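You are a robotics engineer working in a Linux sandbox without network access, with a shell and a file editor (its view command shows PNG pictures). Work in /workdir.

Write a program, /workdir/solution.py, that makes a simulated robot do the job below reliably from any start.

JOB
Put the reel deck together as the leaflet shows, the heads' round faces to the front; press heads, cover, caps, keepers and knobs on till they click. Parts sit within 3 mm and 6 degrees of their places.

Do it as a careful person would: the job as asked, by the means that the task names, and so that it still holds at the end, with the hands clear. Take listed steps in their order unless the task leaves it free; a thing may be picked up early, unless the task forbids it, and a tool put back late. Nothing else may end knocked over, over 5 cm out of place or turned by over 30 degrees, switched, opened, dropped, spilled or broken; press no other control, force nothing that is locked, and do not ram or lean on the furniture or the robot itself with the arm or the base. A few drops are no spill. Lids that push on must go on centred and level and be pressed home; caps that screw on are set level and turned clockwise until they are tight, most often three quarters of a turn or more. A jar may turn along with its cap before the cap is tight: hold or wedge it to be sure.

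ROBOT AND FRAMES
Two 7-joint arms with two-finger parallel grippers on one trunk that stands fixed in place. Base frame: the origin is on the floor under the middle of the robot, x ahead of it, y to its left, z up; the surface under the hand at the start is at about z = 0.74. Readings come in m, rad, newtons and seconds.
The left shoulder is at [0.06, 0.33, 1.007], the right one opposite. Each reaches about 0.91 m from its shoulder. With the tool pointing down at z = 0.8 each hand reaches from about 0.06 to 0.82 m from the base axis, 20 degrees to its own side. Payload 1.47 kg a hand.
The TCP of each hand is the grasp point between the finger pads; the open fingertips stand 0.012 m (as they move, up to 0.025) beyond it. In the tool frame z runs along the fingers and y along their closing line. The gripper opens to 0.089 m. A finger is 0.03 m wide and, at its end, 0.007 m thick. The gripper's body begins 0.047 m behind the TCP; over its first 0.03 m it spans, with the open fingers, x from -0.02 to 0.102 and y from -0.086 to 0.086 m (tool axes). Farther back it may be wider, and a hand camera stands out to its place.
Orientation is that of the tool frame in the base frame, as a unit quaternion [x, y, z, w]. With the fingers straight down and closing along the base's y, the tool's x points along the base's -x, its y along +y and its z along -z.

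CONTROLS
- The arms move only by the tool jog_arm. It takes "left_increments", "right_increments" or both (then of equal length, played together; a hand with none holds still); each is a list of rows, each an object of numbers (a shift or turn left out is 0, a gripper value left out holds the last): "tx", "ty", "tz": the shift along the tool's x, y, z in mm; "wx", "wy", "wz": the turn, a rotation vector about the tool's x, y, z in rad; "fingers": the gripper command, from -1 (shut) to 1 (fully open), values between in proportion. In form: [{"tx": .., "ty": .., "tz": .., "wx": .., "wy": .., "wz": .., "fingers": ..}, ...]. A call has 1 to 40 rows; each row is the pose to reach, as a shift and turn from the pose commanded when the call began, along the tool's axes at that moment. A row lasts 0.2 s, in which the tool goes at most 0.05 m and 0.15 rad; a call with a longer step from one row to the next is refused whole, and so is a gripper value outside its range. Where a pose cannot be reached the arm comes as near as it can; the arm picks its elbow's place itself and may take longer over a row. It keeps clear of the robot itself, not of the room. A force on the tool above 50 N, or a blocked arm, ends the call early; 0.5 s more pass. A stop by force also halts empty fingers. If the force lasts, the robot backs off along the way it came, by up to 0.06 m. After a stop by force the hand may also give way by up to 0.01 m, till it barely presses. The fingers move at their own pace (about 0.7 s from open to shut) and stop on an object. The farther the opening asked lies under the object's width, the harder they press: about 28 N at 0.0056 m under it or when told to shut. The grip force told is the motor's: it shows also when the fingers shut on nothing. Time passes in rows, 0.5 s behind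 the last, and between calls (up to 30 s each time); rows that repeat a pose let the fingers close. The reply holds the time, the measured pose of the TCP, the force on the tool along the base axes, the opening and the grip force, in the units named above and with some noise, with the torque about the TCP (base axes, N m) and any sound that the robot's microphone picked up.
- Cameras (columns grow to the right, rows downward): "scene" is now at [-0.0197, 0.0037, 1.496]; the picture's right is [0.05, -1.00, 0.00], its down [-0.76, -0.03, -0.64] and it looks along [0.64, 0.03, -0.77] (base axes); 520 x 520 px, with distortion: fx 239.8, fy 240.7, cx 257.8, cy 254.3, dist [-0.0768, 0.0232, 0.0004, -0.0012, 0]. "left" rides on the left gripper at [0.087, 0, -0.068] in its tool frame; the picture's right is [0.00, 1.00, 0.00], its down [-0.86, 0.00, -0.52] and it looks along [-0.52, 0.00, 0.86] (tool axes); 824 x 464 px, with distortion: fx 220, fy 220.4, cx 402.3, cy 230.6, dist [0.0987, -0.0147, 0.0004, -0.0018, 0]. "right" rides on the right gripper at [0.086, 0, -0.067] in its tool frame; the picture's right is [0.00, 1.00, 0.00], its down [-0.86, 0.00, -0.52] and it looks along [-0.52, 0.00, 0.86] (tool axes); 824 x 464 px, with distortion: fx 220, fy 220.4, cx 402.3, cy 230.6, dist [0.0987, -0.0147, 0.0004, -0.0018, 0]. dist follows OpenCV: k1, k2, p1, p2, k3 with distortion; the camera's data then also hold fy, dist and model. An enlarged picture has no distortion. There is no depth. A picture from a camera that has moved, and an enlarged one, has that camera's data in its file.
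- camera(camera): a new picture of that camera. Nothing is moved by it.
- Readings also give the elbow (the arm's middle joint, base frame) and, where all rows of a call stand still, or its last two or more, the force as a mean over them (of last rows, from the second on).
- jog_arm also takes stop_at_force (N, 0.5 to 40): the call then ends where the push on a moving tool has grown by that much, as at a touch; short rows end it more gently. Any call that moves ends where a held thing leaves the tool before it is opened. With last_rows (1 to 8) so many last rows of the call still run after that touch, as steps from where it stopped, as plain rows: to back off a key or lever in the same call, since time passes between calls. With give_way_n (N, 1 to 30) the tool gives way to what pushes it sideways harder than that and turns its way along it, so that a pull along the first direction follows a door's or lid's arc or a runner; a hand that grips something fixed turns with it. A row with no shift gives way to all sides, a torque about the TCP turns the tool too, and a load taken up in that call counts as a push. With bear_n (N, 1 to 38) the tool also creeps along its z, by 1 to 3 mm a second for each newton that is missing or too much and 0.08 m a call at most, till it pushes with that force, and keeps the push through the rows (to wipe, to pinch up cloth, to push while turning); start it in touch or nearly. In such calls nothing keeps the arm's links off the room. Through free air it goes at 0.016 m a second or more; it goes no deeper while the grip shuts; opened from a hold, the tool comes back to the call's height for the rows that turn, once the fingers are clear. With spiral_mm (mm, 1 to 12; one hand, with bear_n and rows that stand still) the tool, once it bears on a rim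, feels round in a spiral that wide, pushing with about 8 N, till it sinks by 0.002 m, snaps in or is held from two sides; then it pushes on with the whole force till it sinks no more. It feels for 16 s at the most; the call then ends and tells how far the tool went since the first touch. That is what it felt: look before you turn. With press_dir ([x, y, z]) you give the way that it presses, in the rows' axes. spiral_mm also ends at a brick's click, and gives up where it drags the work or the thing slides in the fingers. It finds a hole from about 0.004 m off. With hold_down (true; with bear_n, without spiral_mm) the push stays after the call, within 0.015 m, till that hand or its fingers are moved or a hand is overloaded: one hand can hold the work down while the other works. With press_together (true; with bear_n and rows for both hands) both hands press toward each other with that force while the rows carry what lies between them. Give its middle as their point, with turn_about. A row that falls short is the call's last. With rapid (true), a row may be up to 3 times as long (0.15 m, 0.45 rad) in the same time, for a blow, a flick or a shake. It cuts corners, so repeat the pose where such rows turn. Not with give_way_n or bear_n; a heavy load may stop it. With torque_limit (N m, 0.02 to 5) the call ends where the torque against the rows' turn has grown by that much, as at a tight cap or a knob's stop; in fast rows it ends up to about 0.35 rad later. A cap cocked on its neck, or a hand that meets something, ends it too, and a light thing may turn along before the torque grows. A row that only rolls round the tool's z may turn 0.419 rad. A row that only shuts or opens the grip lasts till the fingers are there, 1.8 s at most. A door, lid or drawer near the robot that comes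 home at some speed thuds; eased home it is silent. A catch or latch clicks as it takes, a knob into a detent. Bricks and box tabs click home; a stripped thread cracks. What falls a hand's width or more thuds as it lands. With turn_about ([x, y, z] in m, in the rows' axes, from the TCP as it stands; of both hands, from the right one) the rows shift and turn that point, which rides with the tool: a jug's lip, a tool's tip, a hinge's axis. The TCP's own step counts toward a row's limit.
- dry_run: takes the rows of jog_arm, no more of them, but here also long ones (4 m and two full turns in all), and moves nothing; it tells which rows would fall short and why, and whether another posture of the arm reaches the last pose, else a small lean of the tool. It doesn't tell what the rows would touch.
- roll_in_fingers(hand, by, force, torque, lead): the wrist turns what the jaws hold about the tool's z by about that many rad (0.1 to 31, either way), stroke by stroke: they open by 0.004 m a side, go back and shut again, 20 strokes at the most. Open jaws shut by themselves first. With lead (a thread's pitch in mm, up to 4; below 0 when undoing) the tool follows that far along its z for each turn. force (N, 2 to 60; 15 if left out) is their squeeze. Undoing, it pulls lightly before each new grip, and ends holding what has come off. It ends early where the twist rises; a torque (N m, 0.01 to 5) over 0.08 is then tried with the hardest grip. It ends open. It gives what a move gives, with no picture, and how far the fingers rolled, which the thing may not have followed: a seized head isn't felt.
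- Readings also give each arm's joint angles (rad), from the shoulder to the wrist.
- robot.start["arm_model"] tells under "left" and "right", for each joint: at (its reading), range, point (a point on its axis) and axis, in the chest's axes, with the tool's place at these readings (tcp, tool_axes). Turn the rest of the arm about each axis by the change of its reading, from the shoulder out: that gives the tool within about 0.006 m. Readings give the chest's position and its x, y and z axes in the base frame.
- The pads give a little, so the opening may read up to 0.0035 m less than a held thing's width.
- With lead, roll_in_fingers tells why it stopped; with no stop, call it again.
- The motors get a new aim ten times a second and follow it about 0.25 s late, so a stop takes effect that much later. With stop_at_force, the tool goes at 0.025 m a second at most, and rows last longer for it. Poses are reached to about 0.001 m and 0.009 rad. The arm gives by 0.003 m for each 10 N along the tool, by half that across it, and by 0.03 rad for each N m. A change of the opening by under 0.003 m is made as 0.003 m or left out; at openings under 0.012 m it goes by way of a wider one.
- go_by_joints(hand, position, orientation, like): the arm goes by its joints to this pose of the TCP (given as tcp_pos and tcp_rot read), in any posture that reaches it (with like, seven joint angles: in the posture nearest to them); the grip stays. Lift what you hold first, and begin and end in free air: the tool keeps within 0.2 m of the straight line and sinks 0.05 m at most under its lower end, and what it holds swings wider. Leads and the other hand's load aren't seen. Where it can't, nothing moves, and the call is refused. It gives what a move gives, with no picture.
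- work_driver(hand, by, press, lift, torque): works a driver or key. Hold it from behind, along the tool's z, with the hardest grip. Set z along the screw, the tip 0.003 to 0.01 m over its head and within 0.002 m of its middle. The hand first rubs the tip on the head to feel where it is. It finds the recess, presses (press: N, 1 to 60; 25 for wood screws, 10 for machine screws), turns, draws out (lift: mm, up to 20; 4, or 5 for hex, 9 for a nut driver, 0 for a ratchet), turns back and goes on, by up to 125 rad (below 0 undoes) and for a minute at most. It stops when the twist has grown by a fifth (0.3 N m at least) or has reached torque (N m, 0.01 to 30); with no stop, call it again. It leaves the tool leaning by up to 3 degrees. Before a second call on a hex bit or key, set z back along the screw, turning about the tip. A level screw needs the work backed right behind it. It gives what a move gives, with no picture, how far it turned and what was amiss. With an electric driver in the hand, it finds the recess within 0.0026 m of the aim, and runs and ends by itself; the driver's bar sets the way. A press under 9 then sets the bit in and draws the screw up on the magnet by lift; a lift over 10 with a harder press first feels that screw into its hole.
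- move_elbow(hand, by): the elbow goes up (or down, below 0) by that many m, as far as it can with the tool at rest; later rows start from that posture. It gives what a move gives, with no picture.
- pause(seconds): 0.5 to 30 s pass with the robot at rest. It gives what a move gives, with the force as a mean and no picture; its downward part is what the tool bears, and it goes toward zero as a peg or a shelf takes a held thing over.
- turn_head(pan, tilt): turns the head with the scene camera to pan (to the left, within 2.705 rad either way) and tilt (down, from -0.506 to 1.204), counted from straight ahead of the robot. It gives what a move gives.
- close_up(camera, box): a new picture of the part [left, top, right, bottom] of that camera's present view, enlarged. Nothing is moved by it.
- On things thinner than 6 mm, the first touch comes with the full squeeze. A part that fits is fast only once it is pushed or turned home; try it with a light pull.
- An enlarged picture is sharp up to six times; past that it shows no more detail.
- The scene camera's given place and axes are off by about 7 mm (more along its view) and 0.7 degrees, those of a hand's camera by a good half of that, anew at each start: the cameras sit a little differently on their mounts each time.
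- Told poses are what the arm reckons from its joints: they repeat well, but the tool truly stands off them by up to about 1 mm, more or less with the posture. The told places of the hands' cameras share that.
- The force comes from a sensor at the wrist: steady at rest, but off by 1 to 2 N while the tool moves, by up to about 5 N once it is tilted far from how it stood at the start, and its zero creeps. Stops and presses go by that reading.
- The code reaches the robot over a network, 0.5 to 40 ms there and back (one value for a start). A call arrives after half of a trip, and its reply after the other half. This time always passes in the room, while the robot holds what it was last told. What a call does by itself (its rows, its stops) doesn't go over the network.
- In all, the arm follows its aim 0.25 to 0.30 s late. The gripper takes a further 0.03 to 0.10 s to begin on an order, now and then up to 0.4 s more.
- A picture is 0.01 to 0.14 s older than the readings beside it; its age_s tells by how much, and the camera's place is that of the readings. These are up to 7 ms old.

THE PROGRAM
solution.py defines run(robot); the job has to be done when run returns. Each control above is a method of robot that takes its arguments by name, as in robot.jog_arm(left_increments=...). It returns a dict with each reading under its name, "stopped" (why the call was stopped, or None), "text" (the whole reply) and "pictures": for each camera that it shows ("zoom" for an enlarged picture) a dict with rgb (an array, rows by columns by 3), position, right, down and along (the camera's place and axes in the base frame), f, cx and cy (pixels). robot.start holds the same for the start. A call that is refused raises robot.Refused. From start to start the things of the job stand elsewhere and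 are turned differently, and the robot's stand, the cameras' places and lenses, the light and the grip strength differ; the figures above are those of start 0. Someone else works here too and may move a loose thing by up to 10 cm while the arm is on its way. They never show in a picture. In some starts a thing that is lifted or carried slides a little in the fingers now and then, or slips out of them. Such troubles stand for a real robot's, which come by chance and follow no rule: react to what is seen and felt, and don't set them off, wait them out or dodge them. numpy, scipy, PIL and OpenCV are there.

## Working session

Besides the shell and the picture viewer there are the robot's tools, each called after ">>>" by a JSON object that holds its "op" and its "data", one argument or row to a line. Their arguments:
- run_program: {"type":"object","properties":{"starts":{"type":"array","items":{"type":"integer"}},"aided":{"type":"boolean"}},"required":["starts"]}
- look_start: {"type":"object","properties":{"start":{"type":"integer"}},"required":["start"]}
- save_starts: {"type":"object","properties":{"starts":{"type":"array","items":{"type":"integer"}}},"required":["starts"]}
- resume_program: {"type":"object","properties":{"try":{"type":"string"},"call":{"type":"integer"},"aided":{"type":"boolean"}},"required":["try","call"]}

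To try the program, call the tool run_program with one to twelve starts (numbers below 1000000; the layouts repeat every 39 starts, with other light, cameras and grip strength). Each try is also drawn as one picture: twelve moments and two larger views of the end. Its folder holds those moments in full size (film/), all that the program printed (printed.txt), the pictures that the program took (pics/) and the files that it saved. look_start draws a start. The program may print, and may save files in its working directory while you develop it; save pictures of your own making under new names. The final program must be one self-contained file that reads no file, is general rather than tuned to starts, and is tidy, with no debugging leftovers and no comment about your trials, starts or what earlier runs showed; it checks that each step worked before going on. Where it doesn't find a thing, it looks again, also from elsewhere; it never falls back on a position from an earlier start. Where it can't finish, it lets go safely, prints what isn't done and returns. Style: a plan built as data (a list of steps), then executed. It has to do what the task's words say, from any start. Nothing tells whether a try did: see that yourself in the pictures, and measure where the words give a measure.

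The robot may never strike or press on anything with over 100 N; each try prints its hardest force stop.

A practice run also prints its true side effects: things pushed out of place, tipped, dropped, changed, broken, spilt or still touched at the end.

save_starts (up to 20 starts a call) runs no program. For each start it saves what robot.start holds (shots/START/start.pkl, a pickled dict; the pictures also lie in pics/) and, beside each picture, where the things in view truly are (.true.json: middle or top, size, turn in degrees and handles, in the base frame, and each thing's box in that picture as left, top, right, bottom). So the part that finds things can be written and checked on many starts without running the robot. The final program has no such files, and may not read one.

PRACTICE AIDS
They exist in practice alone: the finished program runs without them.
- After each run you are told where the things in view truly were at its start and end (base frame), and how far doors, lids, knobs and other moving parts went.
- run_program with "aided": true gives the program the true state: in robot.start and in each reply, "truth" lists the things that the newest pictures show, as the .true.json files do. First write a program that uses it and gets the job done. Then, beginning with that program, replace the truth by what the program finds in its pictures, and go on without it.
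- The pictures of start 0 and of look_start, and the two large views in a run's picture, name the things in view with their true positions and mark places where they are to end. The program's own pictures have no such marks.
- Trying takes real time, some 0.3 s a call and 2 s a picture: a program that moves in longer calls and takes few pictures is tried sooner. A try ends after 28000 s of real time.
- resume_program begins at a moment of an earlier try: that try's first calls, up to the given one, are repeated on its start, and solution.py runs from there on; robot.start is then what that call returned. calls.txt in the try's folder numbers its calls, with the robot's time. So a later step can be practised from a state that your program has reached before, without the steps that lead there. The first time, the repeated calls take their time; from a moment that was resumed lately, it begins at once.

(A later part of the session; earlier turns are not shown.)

```bash
cd /workdir && sed -n 271,520p src/70_work.py; cat build.sh dev/dbg.py dev/drop.py ed.py
```

```text
            if far < 2.5 and turned_by < 5:
                return move._replace(start=thing.pose), back * (rise + 3)
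        raise Setback(f'the {part.name} is not seen clearly')

    def pick(self, thing, choose, shake):
        self.move, clear = self.approach(thing, choose, shake)
        arm, part, hold, grasp = self.move.arm, thing.part, self.move.hold, self.move.start @ self.move.hold
        arm.reach(shift(*clear) @ grasp)
        if arm.feel_to(grasp, 5, step=3) and apart(arm.pose, grasp)[0] > 1.5:
            raise Setback(f'the fingers met something on their way to the {part.name}')
        log('at grasp', arm.pose[:3, 3] - grasp[:3, 3])  #D
        arm.jog(width=0)
        self.load, self.grip = Thing(part, inv(arm.pose) @ self.move.start), arm.width
        self.load.pose[1, 3] = inv(hold)[1, 3]
        if not -3.7 < arm.width - span(part, inv(hold))[1] < 2:
            self.bench.doubted += [thing] * (not self.holding())
            self.let_go()
            raise Setback(f'the {part.name} is not properly between the fingers')
        self.bench.loose.remove(thing)
        arm.jog(shift(*clear) @ arm.aim, step=12)

    def take(self, thing, step, shake):
        """Picks a part up for a step, or else a neighbour that is in the way."""
        try:
            self.pick(thing, lambda planner: planner.best(step), shake)
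        except Cornered:
            if thing.part is COVER and 35 < thing.tilt < 110:
                self.tip_back(thing)
                raise
            others = [other for other in self.bench.loose if other is not thing]
            gaps = [np.linalg.norm(other.middle - thing.middle) - other.part.shape.radius for other in others]
            if min(gaps, default=np.inf) > thing.part.shape.radius + 60:
                raise
            self.pick(others[np.argmin(gaps + 15 * shake * np.random.rand(len(gaps)))], Planner.aside, shake)

    def tip_back(self, thing):
        """Sweeps the shut fingers over a cover that lies on its side, so that it falls back onto its legs."""
        way, relief = -unit(thing.pose[:3, 2] * (1, 1, 0)), self.bench.relief(but=thing)
        point = self.bench.foot(thing) - 27 * way + UP * (thing.part.height + 2 + fingertip(0))
        starts = np.array([placed(tool(heading(way) + side), point) for side in (90, -90)])
        cost = np.array([arm.ease(starts, relief.grown(11)) for arm in self.arms])
        cost[:, relief.grown(3).under(starts, np.concatenate(hand_points(0, 0))) < 1] = np.inf
        if np.isfinite(cost.min()):
            which, side = np.unravel_index(cost.argmin(), cost.shape)
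            arm = self.arms[which]
            self.travel(arm, shift(z=30) @ starts[side], 0)
            if not arm.feel_to(starts[side], 4, step=3):
                arm.feel_to(shift(*40 * way) @ starts[side], 6, step=2.5)
            arm.jog(shift(z=30) @ arm.aim, step=10)

    def see_load(self, also):
        """Enters how the load sits in the fingers; gives the picture, which shows some other points too."""
        arm, part = self.move.arm, self.load.part
        skin = apply(arm.pose @ self.load.pose, part.shape.skin)
        picture = arm.look(np.r_[also, skin, skin - self.HOVER * UP, around(skin.mean(0), 28)])
        self.check_load()
        pose = in_fingers(picture, part, picture.hand @ self.load.pose)
        log('held', pz(self.load.pose), truth(self.rig, part, pose))  #D
        self.load.pose = inv(picture.hand) @ pose
        picture.own.append((part.shape, pose))
        return picture

    def see_seat(self, picture, step):
        """The deck's pose as a picture shows it at the pin or socket of a step."""
        arm, top = self.move.arm, shift(*step.seat[:2], step.entry)
        pin = arm.deck @ top
        picture.behind(self.bench.mounted(arm.deck), pin[:3, 3], 150)
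        log('edges', len(picture.outline(DECK, arm.deck)[0]))  #D
        if len(picture.outline(DECK, arm.deck)[0]) < 40:
            return arm.deck
        x, support = fit(lambda x: [(picture, picture.pose, DECK, moved(pin, x) @ inv(top))],
                         (1.5, 1.5, 1.5, 0.4, 0.4, 0.4), (2.5, 1.5, 1, 0.6, 0.4, 0.4))
        seen, = picture.on_level(picture.project(pin[:3, 3] + x[:3]), pin[2, 3])
        log('seat', seen - pin[:3, 3], x, support)  #D
        if support < 0.2:
            arm.deck = None
            raise Setback('the deck is not where it was seen')
        return placed(pin, seen) @ inv(top)

    def let_go(self):
        """Opens the fingers, wide where there is room, and draws them off."""
        arm, part, width = self.move.arm, self.load.part, int(self.grip + 1)
        roomy = self.bench.relief().grown(5).under([arm.pose], hand_points(width, 3 * GAP)[0])[0] > -2
        arm.jog(width=width + (6 if roomy else 2) * GAP, rest=1)
        self.load = None
        arm.jog(shift(z=part.height + 12) @ arm.aim, step=10)

    def set_down(self, pose, lift=0.):
        """Leaves the load on the table at a pose, lowered till it touches unless the hand has to stay higher."""
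        arm, part = self.move.arm, self.load.part
        self.travel(arm, self.hand_at(pose, lift + self.HOVER))
        arm.feel_to(self.hand_at(pose, lift - 0.5 if lift > 0.5 else -4), 4, step=1.3)
        log('set down', arm.pose[:3, 3] - self.hand_at(pose)[:3, 3])  #D
        thing = Thing(part, arm.pose @ self.load.pose)
        self.let_go()
        self.bench.loose.append(thing)

    def seat(self, deck):
        """The pose in which the present move ends, on a deck at this pose."""
        return deck @ inv(self.bench.deck) @ self.move.end

    def line_up(self, step):
        """Holds the load a little over its pin or socket; gives the pose in which it will be seated."""
        arm, rise = self.move.arm, step.entry - step.seat[2] + self.HOVER
        seat = self.seat(arm.deck)
        for _ in range(3):
            self.travel(arm, self.hand_at(seat, rise))
            picture = self.see_load(around(seat[:3, 3], max(45, step.part.shape.radius + 15)))
            seat = self.seat(self.see_seat(picture, step))
            if np.linalg.norm((arm.pose - self.hand_at(seat))[:2, 3]) < 4 and self.height_over(seat) > rise - 15:
                break
        arm.reach(self.hand_at(seat, min(rise, self.height_over(seat))))
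        return seat

    def thread(self, step):
        """Threads the load on, feeling round for the way where it doesn't go at once; gives its height."""
        arm, part, entry, clicks = self.move.arm, step.part, step.entry - step.seat[2], self.rig.clicks
        low = self.move.lift if self.move.lift > 0.5 else -1
        threaded = (entry + max(low, 4 if part in HEADS else 1)) / 2

        def is_on():
            return self.rig.clicks > clicks or self.height_over(seat) < (threaded if self.holding() else entry - 3)

        for spiral in self.SPIRALS:
            seat = self.line_up(step)
            if not arm.feel_to(self.hand_at(seat, entry + 4), 4, step=3):
                arm.feel_to(self.hand_at(seat, low), 4)
            log('foot', arm.pose[:3, 3] - self.hand_at(seat)[:3, 3])  #D
            if self.holding() and not is_on():
                arm.press(18 if part.clicks else 10, spiral_mm=spiral)
                log('spiralled', arm.pose[:3, 3] - self.hand_at(seat)[:3, 3])  #D
            if is_on():
                return self.height_over(seat)
            self.check_load()
            arm.jog(shift(z=max(entry + self.HOVER - self.height_over(seat), 10)) @ arm.pose, step=10)
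        arm.deck = None
        raise Setback(f'the {part.name} does not go on')

    def push(self, step, risen):
        """Presses on a part with the lowest spot of the fingertips; gives its height over its seat."""
        arm, part = self.move.arm, step.part
        width, slope = 0 if part.clicks else 12, arm.aim[2, 0]
        tip = apply(placed(arm.aim, 0), [-15 * np.sign(slope) * (abs(slope) > 0.08), 0, fingertip(width)])
        home = placed(arm.aim, apply(arm.deck, step.seat) + UP * part.height - tip)
        arm.jog(shift(z=8) @ arm.aim, width=width)
        arm.reach(shift(z=np.clip(risen, 0, step.entry - step.seat[2]) + 5) @ home)
        if arm.feel_to(shift(z=-4) @ home, 4):
            arm.press(35 if part.clicks else 10)
        risen = (arm.pose - home)[2, 3]
        arm.jog(shift(z=15) @ arm.pose)
        log('proud', risen, self.rig.clicks)  #D
        return risen

    def drive_home(self, step, risen):
        """Pushes on a part that sits on its pin or socket, till it clicks or is felt to be home."""
        clicks = self.rig.clicks
        for _ in range(3):
            risen = self.push(step, risen)
            if self.rig.clicks > clicks or abs(risen) < (0.6 if step.part.clicks else 1.8):
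                return
        if abs(risen) > 1.8:
            raise Setback(f'the {step.part.name} does not go home')

    def mount(self, step):
        """Puts the load on its seat, and makes sure by the click or by touch that it is home."""
        arm, part, clicks = self.move.arm, step.part, self.rig.clicks
        risen = self.thread(step)
        if part.clicks and self.rig.clicks == clicks and self.holding():
            arm.press(20, give_way_n=4)
            log('pressed', self.height_over(self.seat(arm.deck)), self.rig.clicks - clicks)  #D
        self.let_go()
        if not (self.rig.clicks > clicks if part.clicks else abs(risen) < 1.8):
            self.drive_home(step, risen)

    def left_on_pin(self, step):
        """Whether a part sits on its pin or socket although its mounting went wrong; if so, it is driven home."""
        arm, part, entry = self.move.arm, step.part, step.entry - step.seat[2]
        if not self.move.mounts or arm.deck is None:
            return False
        seat = self.seat(arm.deck)
        picture = self.view(arm, around(seat[:3, 3] + UP * entry, part.shape.radius + 35), 150 + part.shape.radius)
        picture.behind(self.bench.mounted(arm.deck), seat[:3, 3], 60)
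        _, pose = search(picture.coarse(seat[:3, 3], 0.7), part.shape, [seat], np.arange(entry)[:, None] * UP)[0]
        found = rated([picture], part, fit_pose([picture], part.shape, pose, sigma=(0.7, 0.7, 1, 2, 2, 2))[0])
        log('on pin', found.score, (found.pose - seat)[:3, 3])  #D
        if found.score > 0.5:
            self.travel(arm, shift(z=entry + part.height + 15) @ seat @ self.move.hold)
            self.drive_home(step, (found.pose - seat)[2, 3])
        return found.score > 0.5

    def recover(self):
        """Puts back what is still held, and gets the hand clear."""
        if self.holding():
            with suppress(Setback):
                self.move.arm.jog(shift(z=15) @ self.move.arm.pose)
                self.set_down(self.move.start)
        if self.load:
            self.let_go()

    def carry_out(self, step):
        """Does one step of the plan; after a setback it looks the table over anew and tries again."""
        setbacks, stale, self.move = 0, False, None
        for _ in range(self.SETBACKS + self.STOPS):
            try:
                if stale:
                    with suppress(Setback):
                        if self.move and self.left_on_pin(step):
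                            return
                    self.move = None
                    self.survey()
                stale, things = False, self.locate(step)
                self.take(things[setbacks // 2 % len(things)], step, 0.7 * min(setbacks, 3))
                if self.move.mounts:
                    return self.mount(step)
                self.set_down(self.move.end, self.move.lift)
            except Setback as setback:
                log('SETBACK', setback)  #D
                setbacks, stale = setbacks + 1, True
                with suppress(Setback):
                    self.recover()
                if setbacks == self.SETBACKS:
                    raise
        raise Setback(f'the {step.part.name} does not come to lie so that it can be mounted')

    def finish(self):
        for action in (self.recover, *(partial(self.park, arm) for arm in self.arms if self.bench)):
            with suppress(Setback):
                action()


def run(robot):
    fitter, to_do = Fitter(Rig(robot)), list(PLAN)
    try:
        try:
            fitter.prepare()
        except Setback:
            fitter.prepare()
        while to_do:
            log('=====', to_do[0].part.name, to_do[0].seat, 'cpu %.0f' % time.process_time())  #D
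            fitter.carry_out(to_do[0])
            fitter.bench.done.append(to_do.pop(0))
    except Setback as setback:
        print(f'Stopped: {setback}. Not mounted: {", ".join(step.part.name for step in to_do)}.')
    else:
        print('The reel deck is put together.')
    fitter.finish()
#!/bin/bash
cd /workdir
if [ "$1" = final ]; then cat src/[0-9]*.py | grep -v '#D$' > solution.py; else cat src/[0-9]*.py dev/dbg.py ${1:+dev/$1.py} > solution.py; fi
python -c "import ast;ast.parse(open('solution.py').read())" && wc -l solution.py


import pickle, time
LOG = open('log.txt', 'w')
def fmt(x):
    if isinstance(x, np.ndarray): return str(np.round(x, 2).tolist())
    if isinstance(x, (float, np.floating)): return '%.2f' % x
    return str(x)
def log(*a): print(*map(fmt, a), file=LOG, flush=True)
def pz(T): return np.r_[T[:3, 3], turn_of(T)]
def desc(T): return '(%d,%d,%d y%d t%d)' % (*T[:3, 3], heading(T[:, 0]), np.degrees(np.arcsin(T[2, 0])))
_call = Rig.call
STD = ('t:', 'left_', 'right_', 'chest', 'head pan', 'right joints allow', 'left joints allow')
def call(self, control, **kw):
    self.n = getattr(self, 'n', 0) + 1
    try: r = _call(self, control, **kw)
    except Exception as e:
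        log('   REFUSED', control, e); raise
    if 't' in r and control != 'close_up':
        h = kw.get('hand') or ('left' if 'left_increments' in kw else 'right')
        extra = [l[:130] for l in r['text'].split('\n') if not l.startswith(STD)]
        log('   #%d' % self.n, '%.1f' % r['t'], control[:3], h[0], ' '.join('%s=%s' % (k[:6], v) for k, v in kw.items() if k in ('stop_at_force', 'bear_n', 'spiral_mm', 'give_way_n')),
            np.array(r[h + '_tcp_pos']) * 1000, 'F', r[h + '_force'], 'w%.1f' % (r[h + '_width'] * 1000), 'q', np.round(r[h + '_joint angles'], 1), ' | '.join(extra))
    elif control == 'close_up': log('   #%d' % self.n, 'pic', kw['camera'])
    return r
Rig.call = call

def truth(rig, part, pose):
    mid = apply(pose, UP * part.height / 2)
    c = [t for t in rig.state.get('truth') or [] if t['name'].split(' ')[:2] == part.name.split(' ')[:2]]
    if not c: return ''
    t = min(c, key=lambda t: np.linalg.norm(np.array(t['centre']) * 1000 - mid))
    return 'TRUE%s t%s' % ((np.array(t['centre']) * 1000 - mid).round(1).tolist(), t.get('tilt'))

def dump(bench, thing):
    dump.n = getattr(dump, 'n', 0) + 1
    pickle.dump((bench.deck, cv2.imencode('.png', np.uint8(bench.ground.z - 700))[1], cv2.imencode('.png', np.uint8(bench.rails.z - 700))[1], bench.middle, bench.leaflet, len(bench.done),
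                 [(t.part.name, t.pose, t.score) for t in bench.loose], bench.loose.index(thing)), open('none%d.pkl' % dump.n, 'wb'))

# test harness: lets the load go in mid-carry now and then, to practise the recovery
import random
_carry = Mover.carry
_jog = Arm.jog
DROPPED = {}
def carry(self, arm, goal):
    name = self.load.part.name + str(len(self.bench.done))
    first = apart(arm.aim, goal)[0] > 80 and DROPPED.get(name, 0) < 1
    if first:
        DROPPED[name] = 1
        arm.drop = random.random() < (0.85 if self.load.part is COVER else 0.5)
    try: return _carry(self, arm, goal)
    finally: arm.drop = False
def jog(self, *path, **kw):
    if getattr(self, 'drop', False):
        self.drop = False
        k = min(len(path) - 1, random.choice([1, 2, 2, 3, 3, 4, 4, 5, 6, 7, 8, 10]))
        w = self.width
        _jog(self, *path[:k], **kw)
        log('DROP', k, self.pose[:3, 3])
        with suppress(Setback):
            _jog(self, path[k], width=w + 8, **kw)
        _jog(self, width=0)
        raise Setback('dropped for practice')
    return _jog(self, *path, **kw)
Mover.carry, Arm.jog = carry, jog
def sub(f,a,b):
    f=F[f]; s=open(f).read(); assert s.count(a)==1,(f,a,s.count(a)); open(f,'w').write(s.replace(a,b))
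def cut(f,a,b,new):
    f=F[f]; s=open(f).read(); assert s.count(a)==1,(f,a,s.count(a)); i=s.index(a); j=s.index(b,i); open(f,'w').write(s[:i]+new+s[j:])
import glob
F={int(p.split('/')[-1][:2]):p for p in glob.glob('/workdir/src/[0-9]*.py')}
```

```bash
cd /workdir && cat t23.py rr.py pp.py seg.py dig.py; ls runs | tail -20; ls runs/018_start13
```

```text
exec(open('rr.py').read())
def turn_pose(v): return shift(*v[:3])@turn(*v[3:])
def loads(run):
    st=int(run.split('start')[1]); P,fix,L=runpics(run)
    dl=[np.array(eval(l[5:])) for l in L if l.startswith('deck [')]
    D={s:turn_pose(x) for s,x in zip(('left','right'),dl)}
    cal=[getpic(d,fix,start=st) for d in P if d['step']==0 and d['cam']!='scene']
    W={'left':plate_colour(cal[:5],D['left']),'right':plate_colour(cal[5:10],D['right'])}
    for d in P:
        if d['next'].startswith('load'):
            q=getpic(d,fix,W[d['cam']],st); h=d['after'][1]
            yield d,PLAN[d['step']-1],q,q.hand@turn_pose(np.array(eval(re.search(r'\[.*?\]',h)[0])))
if __name__=='__main__':
  ims=[]
  for run in sys.argv[1:]:
    for d,step,q,T in loads(run):
        if step.part is not COVER: continue
        mid=apply(T,UP*11); ac=q.hand[:3,1]; al=unit(np.cross(ac,UP)); al*=np.sign(al@q.hand[:3,0]); res=[]
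        for a,dn,tp in product(range(-12,13,3),(-3,0,3,6,9),(-6,-3,0,3,6)):
            G=shift(*mid+a*al-dn*UP)@turn(*tp*ac)@shift(*-mid)@T
            F,sup=fit_pose([q],COVER.shape,G,(2,1.5,1,.6,.4),(3,3,3,3,3,3)); dm=apply(F,UP*11)-mid
            res.append((agreement(q,COVER,F),sup,dm@al,-dm[2],turn_of(F@inv(T))@ac,F))
        res.sort(key=lambda r:-r[0]); out=[]
        for r in res:
            if all(abs(r[2]-o[2])+abs(r[3]-o[3])+abs(r[4]-o[4])>2.5 for o in out): out.append(r)
        foot=[l for l in d['after'] if l.startswith(('foot','spiralled'))][:2]
        print(run,*['%.2f/%.2f(a%.1f d%.1f t%.1f)'%r[:5] for r in out[:3]],*foot); ims.append(draw(q,[(COVER.shape,res[0][5])],.75,1.6))
  sheet(ims[:8],2)
# helpers: pictures of a run with calibration from its log
exec(open('off.py').read())
import re,time
def log(*a): pass
def runpics(run):
    L=open(f'runs/{run}/log.txt').read().split('\n'); fs=sorted(glob.glob(f'runs/{run}/pics/*_zoom.png'),key=lambda f:int(f.split('/')[-1].split('_')[0]))
    out=[]; k=-1; st=0; fix={}; hand={}; wid={}
    for i,l in enumerate(L):
        if l.startswith('====='): st+=1
        m=re.match(r'cal (\w+) (\[.*?\])',l) or re.match(r'(scene) (\[.*?\])',l)
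        if m and m[1] not in fix: fix[m[1]]=moved(np.eye(4),np.array(eval(m[2])))
        m=re.match(r'   #\d+ [\d.]+ \w+ (\w) .* w([\d.]+) q',l)
        if m: wid[m[1]]=float(m[2])
        m=re.match(r'   #\d+ pic (\w+)',l)
        if m:
            k+=1; out.append(dict(file=fs[k],cam=m[1],step=st,next=L[i+1],after=L[i+1:i+40],width=wid.get(m[1][0])))
    return out,fix,L
MOUNT={}
def getpic(d,fix,white=None,start=None):
    p=json.load(open(d['file'][:-3]+'json')); p['rgb']=cv2.imread(d['file'])[:,:,::-1]; q=pic(p); q.pose=q.told@fix[d['cam']]
    if d['cam']!='scene':
        if (start,d['cam']) not in MOUNT: MOUNT[start,d['cam']]=[a for a in Rig(FakeRobot(start)).arms if a.side==d['cam']][0].mount
        q.hand=q.told@inv(MOUNT[start,d['cam']]); q.own=[(fingers(d['width']),q.hand)]; q.hidden_by=list(q.own)
    if white is not None: q.white=np.float32(white)
    return q
def deck0(L):
    x=np.array(eval(re.match(r'survey (\[.*?\])',[l for l in L if l.startswith('survey')][0])[1])); return shift(*x[:3])@turn(*x[3:])
# pp.py run step keys [scale] : pictures preceding log lines with these keys
import sys,re,glob,cv2,numpy as np
run,step,keys=sys.argv[1],[int(x) for x in sys.argv[2].split(',')],tuple(sys.argv[3].split(',')); sc=float(sys.argv[4]) if len(sys.argv)>4 else .45
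pick=[int(x) for x in sys.argv[5].split(',')] if len(sys.argv)>5 else None
L=open(f'runs/{run}/log.txt').read().split('\n'); fs=sorted(glob.glob(f'runs/{run}/pics/*_zoom.png'),key=lambda f:int(f.split('/')[-1].split('_')[0]))
k=-1;st=0;ims=[];n=-1
for l in L:
    if re.match(r'   #\d+ pic',l): k+=1
    if l.startswith('====='): st+=1
    if st in step and l.startswith(keys):
        n+=1
        if pick and n not in pick: continue
        im=cv2.resize(np.clip(cv2.imread(fs[k])[::-1,::-1]*1.25,0,255).astype(np.uint8),None,fx=sc,fy=sc,interpolation=cv2.INTER_AREA); cv2.putText(im,'%d '%n+l[:30],(3,14),0,.45,(0,255,0),1); ims.append(im); print(n,fs[k].split('/')[-1],end='; ')
cols=max(1,int(1500//ims[0].shape[1])); ims=ims[:cols*4]
h=max(i.shape[0] for i in ims); w=max(i.shape[1] for i in ims); M=np.zeros((h*((len(ims)+cols-1)//cols),w*min(cols,len(ims)),3),np.uint8)
for k,i in enumerate(ims): M[k//cols*h:k//cols*h+i.shape[0],k%cols*w:k%cols*w+i.shape[1]]=i
cv2.imwrite('v/a.png',M)
import sys,re
# seg.py run step [maxlines]
L=open(f'runs/{sys.argv[1]}/log.txt').read().split('=====')[int(sys.argv[2])].split('\n'); n=int(sys.argv[3]) if len(sys.argv)>3 else 60; k=int(sys.argv[4]) if len(sys.argv)>4 else 0
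out=[]
for l in L:
    if l.startswith('      ') or 'pic scene' in l: continue
    l=re.sub(r' q \[.*?\]','',l); l=l.replace(', ',',').replace('   #','#').replace('the commanded pose is now the measured one','')
    out.append(l[:230])
print('\n'.join(out[k:k+n]))
import sys,re
def dig(f):
    out=[];line=''
    for l in open(f):
        l=l.rstrip('\n')
        if l.startswith('====='): out.append(line); line=' '.join(l.split()[1:3])[:9]+':'
        elif l.startswith('plan'):
            m=re.match(r'plan (\w)\w+ \(.* (y\S+ t\S+)\) -> \(.* (y\S+ t\S+)\).* (\w+)$',l); line+=' P%s[%s>%s]%s'%(m[1],m[2].split()[1],m[3].split()[1],'' if m[4]=='True' else 'stop')
        elif l.startswith('SETBACK'): line+=' !!'+re.sub(r'stopped.*?: ','',l[8:])[:48]+'!!'
        elif l.startswith('load'): line+=' L'+l.split()[1][1:4]+(' SLID' if 'SLID' in l else '')
        elif l.startswith('seat'): line+='/'+l.split()[-1][1:]
        elif l.startswith('proud'): line+=' pr%s'%l.split()[1]
        elif l.startswith('pressed'): line+=' ps%s'%l.split()[1]
        elif l.startswith('   #'):
            if 'heard' in l: line+=' <'+l.split('heard:')[1].split('|')[0].strip()[:12]+'>'
            if 'out of reach' in l: line+=' OOR'
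        elif l.startswith('foot'): line+=' f%.1f'%eval(l[5:])[2]
        elif l.startswith('spiralled'): line+=' SP%s'%str([round(v,1) for v in eval(l[10:])]).replace(' ','')
        elif 'REFUSED' in l: line+=' ref'
        elif l.startswith('survey'): line+=' S'
        elif l.startswith('carry') and float(l.split()[-1])>6: line+=' nocarry'
    out.append(line); return out
for d in sys.argv[1:]:
    print('##',d); print('\n'.join(dig(d+'/log.txt')))
014_start1
014_start3
015_start0
015_start13
015_start2
015_start20
015_start22
015_start23
015_start4
015_start9
016_start1
016_start4
017_start2
017_start23
017_start4
017_start9
018_start12
018_start13
018_start2
018_start23
calls.txt
film
film.png
log.txt
pics
printed.txt
solution.py
```

```bash
cd /workdir && python seg.py 018_start13 3 110 | cut -c1-220
```

```text
 play head (-57,-36,0.7) cpu 124
#158 291.5 jog r  [601.9,-101.0,875.7] F [-0.1,-0.1,-0.3] w26.0 
#159 294.3 go_ r  [582.4,-432.8,874.7] F [0.0,0.0,-0.5] w26.0 
#160 296.0 jog r  [581.7,-433.7,860.4] F [0.0,-0.1,-0.2] w26.0 
#161 296.7 jog r  [581.8,-433.7,860.4] F [0.0,0.1,-0.1] w26.0 
#162 pic right
guesses 0.92/1 0.92/0 0.79/0 0.77/0 0.77/1 0.71/3
study 0.92 1.87 [583.12,-384.29,764.48] [-0.85,-0.66,1.48] [0.0,0.0,0.92] 
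plan right (583,-384,785 y-90 t0) -> (602,-134,831 y-90 t0) hold [0.0,-0.0,35.49] lift 0.00 True
#163 298.9 jog r  [581.8,-433.7,860.4] F [0.1,0.3,-0.1] w26.0 
#164 303.7 go_ r  [583.3,-384.5,836.2] F [0.2,-0.1,0.0] w26.0 
#165 304.6 jog r  [583.2,-384.0,821.8] F [0.1,0.0,-0.1] w26.0 
#166 305.3 jog r  [583.1,-384.1,821.8] F [0.1,0.0,0.0] w26.0 
#167 pic right
hover 0.82 0.53 [1.07,-0.07,0.46] [0.0,0.0,-0.21]
#168 306.4 jog r  [584.3,-384.2,806.6] F [0.1,0.0,0.0] w26.0 
#169 308.5 jog r stop_a=5 [584.3,-384.1,786.1] F [0.1,0.0,-0.1] w26.0 
at grasp [0.11,0.27,-0.33]
#170 309.5 jog r  [584.4,-384.2,786.3] F [0.2,0.1,0.3] w18.0 
#171 310.4 jog r  [584.4,-384.4,806.7] F [-0.1,-0.2,-0.6] w18.0 
carry 14 [816.0,816.0,816.0,816.0,816.0,840.0,849.0,876.0,876.0,876.0,879.0,879.0,879.0,879.0] 0.01
#172 314.5 jog r  [602.9,-134.0,858.2] F [0.2,-0.1,-0.6] w18.0 
#173 315.3 jog r  [602.8,-135.0,858.4] F [0.2,-0.5,-0.5] w18.0 
#174 pic right
load 0.67[-0.4,-0.4,0.0]0 0.59[-0.2,0.1,-0.7]0 0.49[-0.2,0.8,-3.3]5 0.40[-0.0,0.1,-0.8]-5 
held [0.32,-0.0,35.35,126.95,-127.44,-0.36] 
edges 242
seat [0.55,-0.33,0.0] [0.54,-0.68,0.52,0.07,0.16,0.02] 0.66
#175 316.3 jog r  [603.8,-135.3,858.3] F [0.1,-0.2,-0.4] w18.0 
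#176 318.1 jog r stop_a=4 [604.1,-134.9,843.3] F [0.2,0.0,-0.4] w18.0 
#177 319.4 jog r stop_a=4 [603.2,-134.1,839.5] F [-2.4,-0.2,-0.3] w18.0 stopped in row 4 (right hand): the force on the tool changed by as much as was asked; the commanded pose now lies on the row's lin
foot [-0.62,0.41,8.45]
#178 326.5 jog r bear_n=18 spiral=2.5 [602.5,-135.5,831.3] F [-0.1,0.1,0.4] w18.0 the right tool went since the first touch: [-0.0007,-0.0011,-0.0067] | heard: snap | stopped in row 5 (right hand): it sank and bears agai
spiralled [-1.32,-0.99,0.25]
#179 327.6 jog r  [602.5,-135.5,831.3] F [0.5,-0.2,0.0] w36.7 
#180 328.9 jog r  [602.2,-135.3,870.9] F [0.2,0.1,-0.2] w36.7 
```

```bash
cd /workdir && python seg.py 018_start13 4 75 | cut -c1-200
```

```text
 head cover (-57,0,19.4) cpu 125
#181 330.0 jog r  [602.4,-135.8,885.9] F [0.3,-0.3,-0.3] w36.7 
#182 331.4 go_ r  [492.7,-422.8,886.1] F [0.3,-0.4,0.2] w36.7 
#183 332.3 jog r  [493.1,-421.3,884.3] F [0.4,0.1,0.3] w36.7 
#184 333.1 jog r  [493.2,-421.2,884.4] F [0.4,0.2,0.2] w36.7 
#185 pic right
guesses 0.81/0 0.81/1 0.80/3 0.79/4 0.70/3 0.68/4
#186 335.1 jog r  [497.4,-489.1,883.8] F [0.0,-0.2,-0.2] w36.7 
#187 335.8 jog r  [497.3,-489.1,883.7] F [0.0,-0.3,-0.2] w36.7 
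#188 pic right
study 0.76 5.45 [495.52,-475.49,755.54] [4.28,-5.46,-4.43] [] 
plan right (497,-473,780 y135 t0) -> (602,-98,850 y89 t0) hold [-0.0,0.0,36.04] lift 0.00 True
#189 337.2 jog r  [497.3,-489.1,883.7] F [0.0,-0.3,-0.3] w36.7 
#190 341.9 go_ r  [499.8,-471.8,828.5] F [0.1,-0.1,0.0] w36.7 
#191 342.9 jog r  [499.3,-471.4,813.7] F [-0.1,-0.2,-0.1] w36.7 
#192 343.6 jog r  [499.3,-471.4,813.9] F [-0.1,-0.3,0.0] w36.7 
#193 pic right
hover 0.70 7.03 [-0.01,-0.14,0.47] [-2.6,-1.57,-0.43]
#194 344.7 jog r  [497.4,-471.5,798.8] F [0.2,-0.3,0.1] w36.7 
#195 346.6 jog r stop_a=5 [496.7,-473.0,780.6] F [0.3,0.0,0.0] w36.7 
at grasp [0.33,-0.31,-0.26]
#196 347.8 jog r  [496.6,-472.9,780.6] F [0.2,0.1,0.1] w32.8 
#197 349.3 jog r  [496.6,-472.9,780.6] F [0.2,0.1,-0.2] w39.2 
#198 350.6 jog r  [495.9,-472.5,814.8] F [0.2,0.1,0.0] w39.2 
SETBACK the head cover is not properly between the fingers
#199 351.7 jog r  [496.6,-472.9,830.0] F [0.2,0.0,-0.3] w39.6 
#200 353.9 go_ r  [636.1,-134.7,954.7] F [0.1,-0.2,0.0] w39.2 
#201 354.6 jog r  [636.0,-134.9,954.8] F [-0.2,0.0,0.0] w39.2 
#202 pic right
on pin 0.03 [-0.22,-0.0,8.03]
#203 357.2 go_ r  [300.0,-550.1,1050.0] F [0.2,-0.3,0.0] w39.6 
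survey [659.89,-98.84,795.0,0.0,0.0,-0.17] 
#214 370.6 jog r  [299.8,-550.2,1050.0] F [0.2,-0.3,-0.2] w39.6 
#215 372.4 go_ r  [443.4,-467.3,884.5] F [0.3,-0.4,0.0] w39.2 
#216 373.2 jog r  [443.4,-467.6,884.8] F [0.3,-0.2,0.0] w39.6 
#217 pic right
guesses 0.85/7 0.81/0 0.81/0 0.81/3 0.72/3 0.70/6
#218 375.1 jog r  [511.5,-470.7,883.3] F [0.2,-0.2,-0.2] w39.6 
#219 375.8 jog r  [511.6,-470.4,881.8] F [-0.2,0.0,0.2] w39.2 
#220 pic right
study 0.75 7.32 [495.84,-473.13,758.39] [3.66,-3.89,-1.58] [] 
plan right (493,-470,783 y134 t-7) -> (602,-98,850 y-90 t0) hold [-0.0,0.0,36.04] lift 0.00 True
#221 377.3 jog r  [511.5,-470.4,881.9] F [-0.1,0.0,0.3] w39.6 
#222 380.6 go_ r  [493.2,-471.1,837.7] F [0.3,-0.3,-0.3] w39.6 
#223 381.5 jog r  [494.1,-471.1,822.6] F [0.0,-0.1,-0.1] w39.6 
#224 382.2 jog r  [494.0,-471.1,822.7] F [0.0,-0.2,-0.2] w39.6 
#225 pic right
hover 0.63 7.36 [-0.09,-0.09,-0.0] [-0.38,0.39,-0.08]
#226 383.3 jog r  [493.5,-471.0,807.2] F [0.3,-0.3,-0.1] w39.2 
#227 385.8 jog r stop_a=5 [493.9,-471.0,783.0] F [0.3,-0.1,-0.2] w39.2 
at grasp [0.13,-0.3,-0.22]
#228 386.8 jog r  [493.9,-470.9,783.1] F [0.3,0.1,0.0] w31.9 
#229 387.9 jog r  [493.7,-470.8,807.7] F [0.3,-0.1,-0.5] w31.9 
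carry 41 [825.0,825.0,825.0,825.0,825.0,825.0,825.0,825.0,825.0,825.0,825.0,825.0,825.0,825.0,825.0,825.0,833.0,836.0,847.0,847.0,847.0,847.0,869.0,870.0,870.0,870.0,882.0,882.0,882.0,883.0,883.0,883.
#230 392.9 jog r  [548.6,-284.3,847.1] F [0.5,-0.2,-0.1] w31.9 
#231 397.6 jog r  [603.0,-98.7,880.2] F [0.1,-0.1,-0.5] w31.9 
#232 398.3 jog r  [602.8,-98.8,880.1] F [0.1,0.0,-0.4] w31.9 
#233 pic right
load 0.74[-0.3,0.1,0.0]0 0.64[0.1,1.1,-6.2]0 0.69[-0.0,-0.0,-4.7]4 0.52[-0.1,2.2,-9.0]-5 
held [0.36,-0.0,35.89,-127.26,-127.09,0.28] 
edges 370
seat [0.59,-0.24,0.0] [0.59,-0.51,0.41,0.09,0.33,-0.03] 0.60
#234 399.6 jog r  [603.9,-98.7,880.1] F [-0.2,-0.3,-0.6] w31.9 
#235 401.3 jog r stop_a=4 [603.5,-99.2,865.7] F [-0.7,-0.6,1.7] w31.9 
#236 402.6 jog r stop_a=4 [603.6,-99.6,864.9] F [-0.2,-0.3,-0.9] w31.9 stopped in row 4 (right hand): the force on the tool changed by as much as was asked; the commanded pose now lies on the row's li
foot [-0.15,-0.79,14.61]
#237 405.4 jog r bear_n=18 spiral=2.5 [605.8,-98.9,857.3] F [-0.5,0.0,0.5] w31.9 the right tool went since the first touch: [0.002,0.0009,-0.0071] | stopped in row 5 (right hand): it sank and bears ag
spiralled [2.05,-0.09,7.01]
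#238 406.5 jog r  [601.7,-100.4,860.4] F [5.7,3.3,-26.5] w31.9 
carry 2 [882.0,882.0] 0.01
#239 407.7 jog r  [600.9,-105.2,874.1] F [0.3,-5.5,-29.3] w31.9 
#240 408.4 jog r  [602.8,-99.1,878.9] F [-0.2,-5.3,-30.5] w32.3 
#241 409.2 jog r  [602.7,-98.9,879.2] F [-0.5,-5.5,-30.1] w32.3 
#242 pic right
load 0.60[0.4,0.6,0.0]0 0.60[-0.4,1.0,-4.4]6 0.56[0.0,0.1,-6.4]12 0.49[-0.1,2.1,0.1]0 SLID
```

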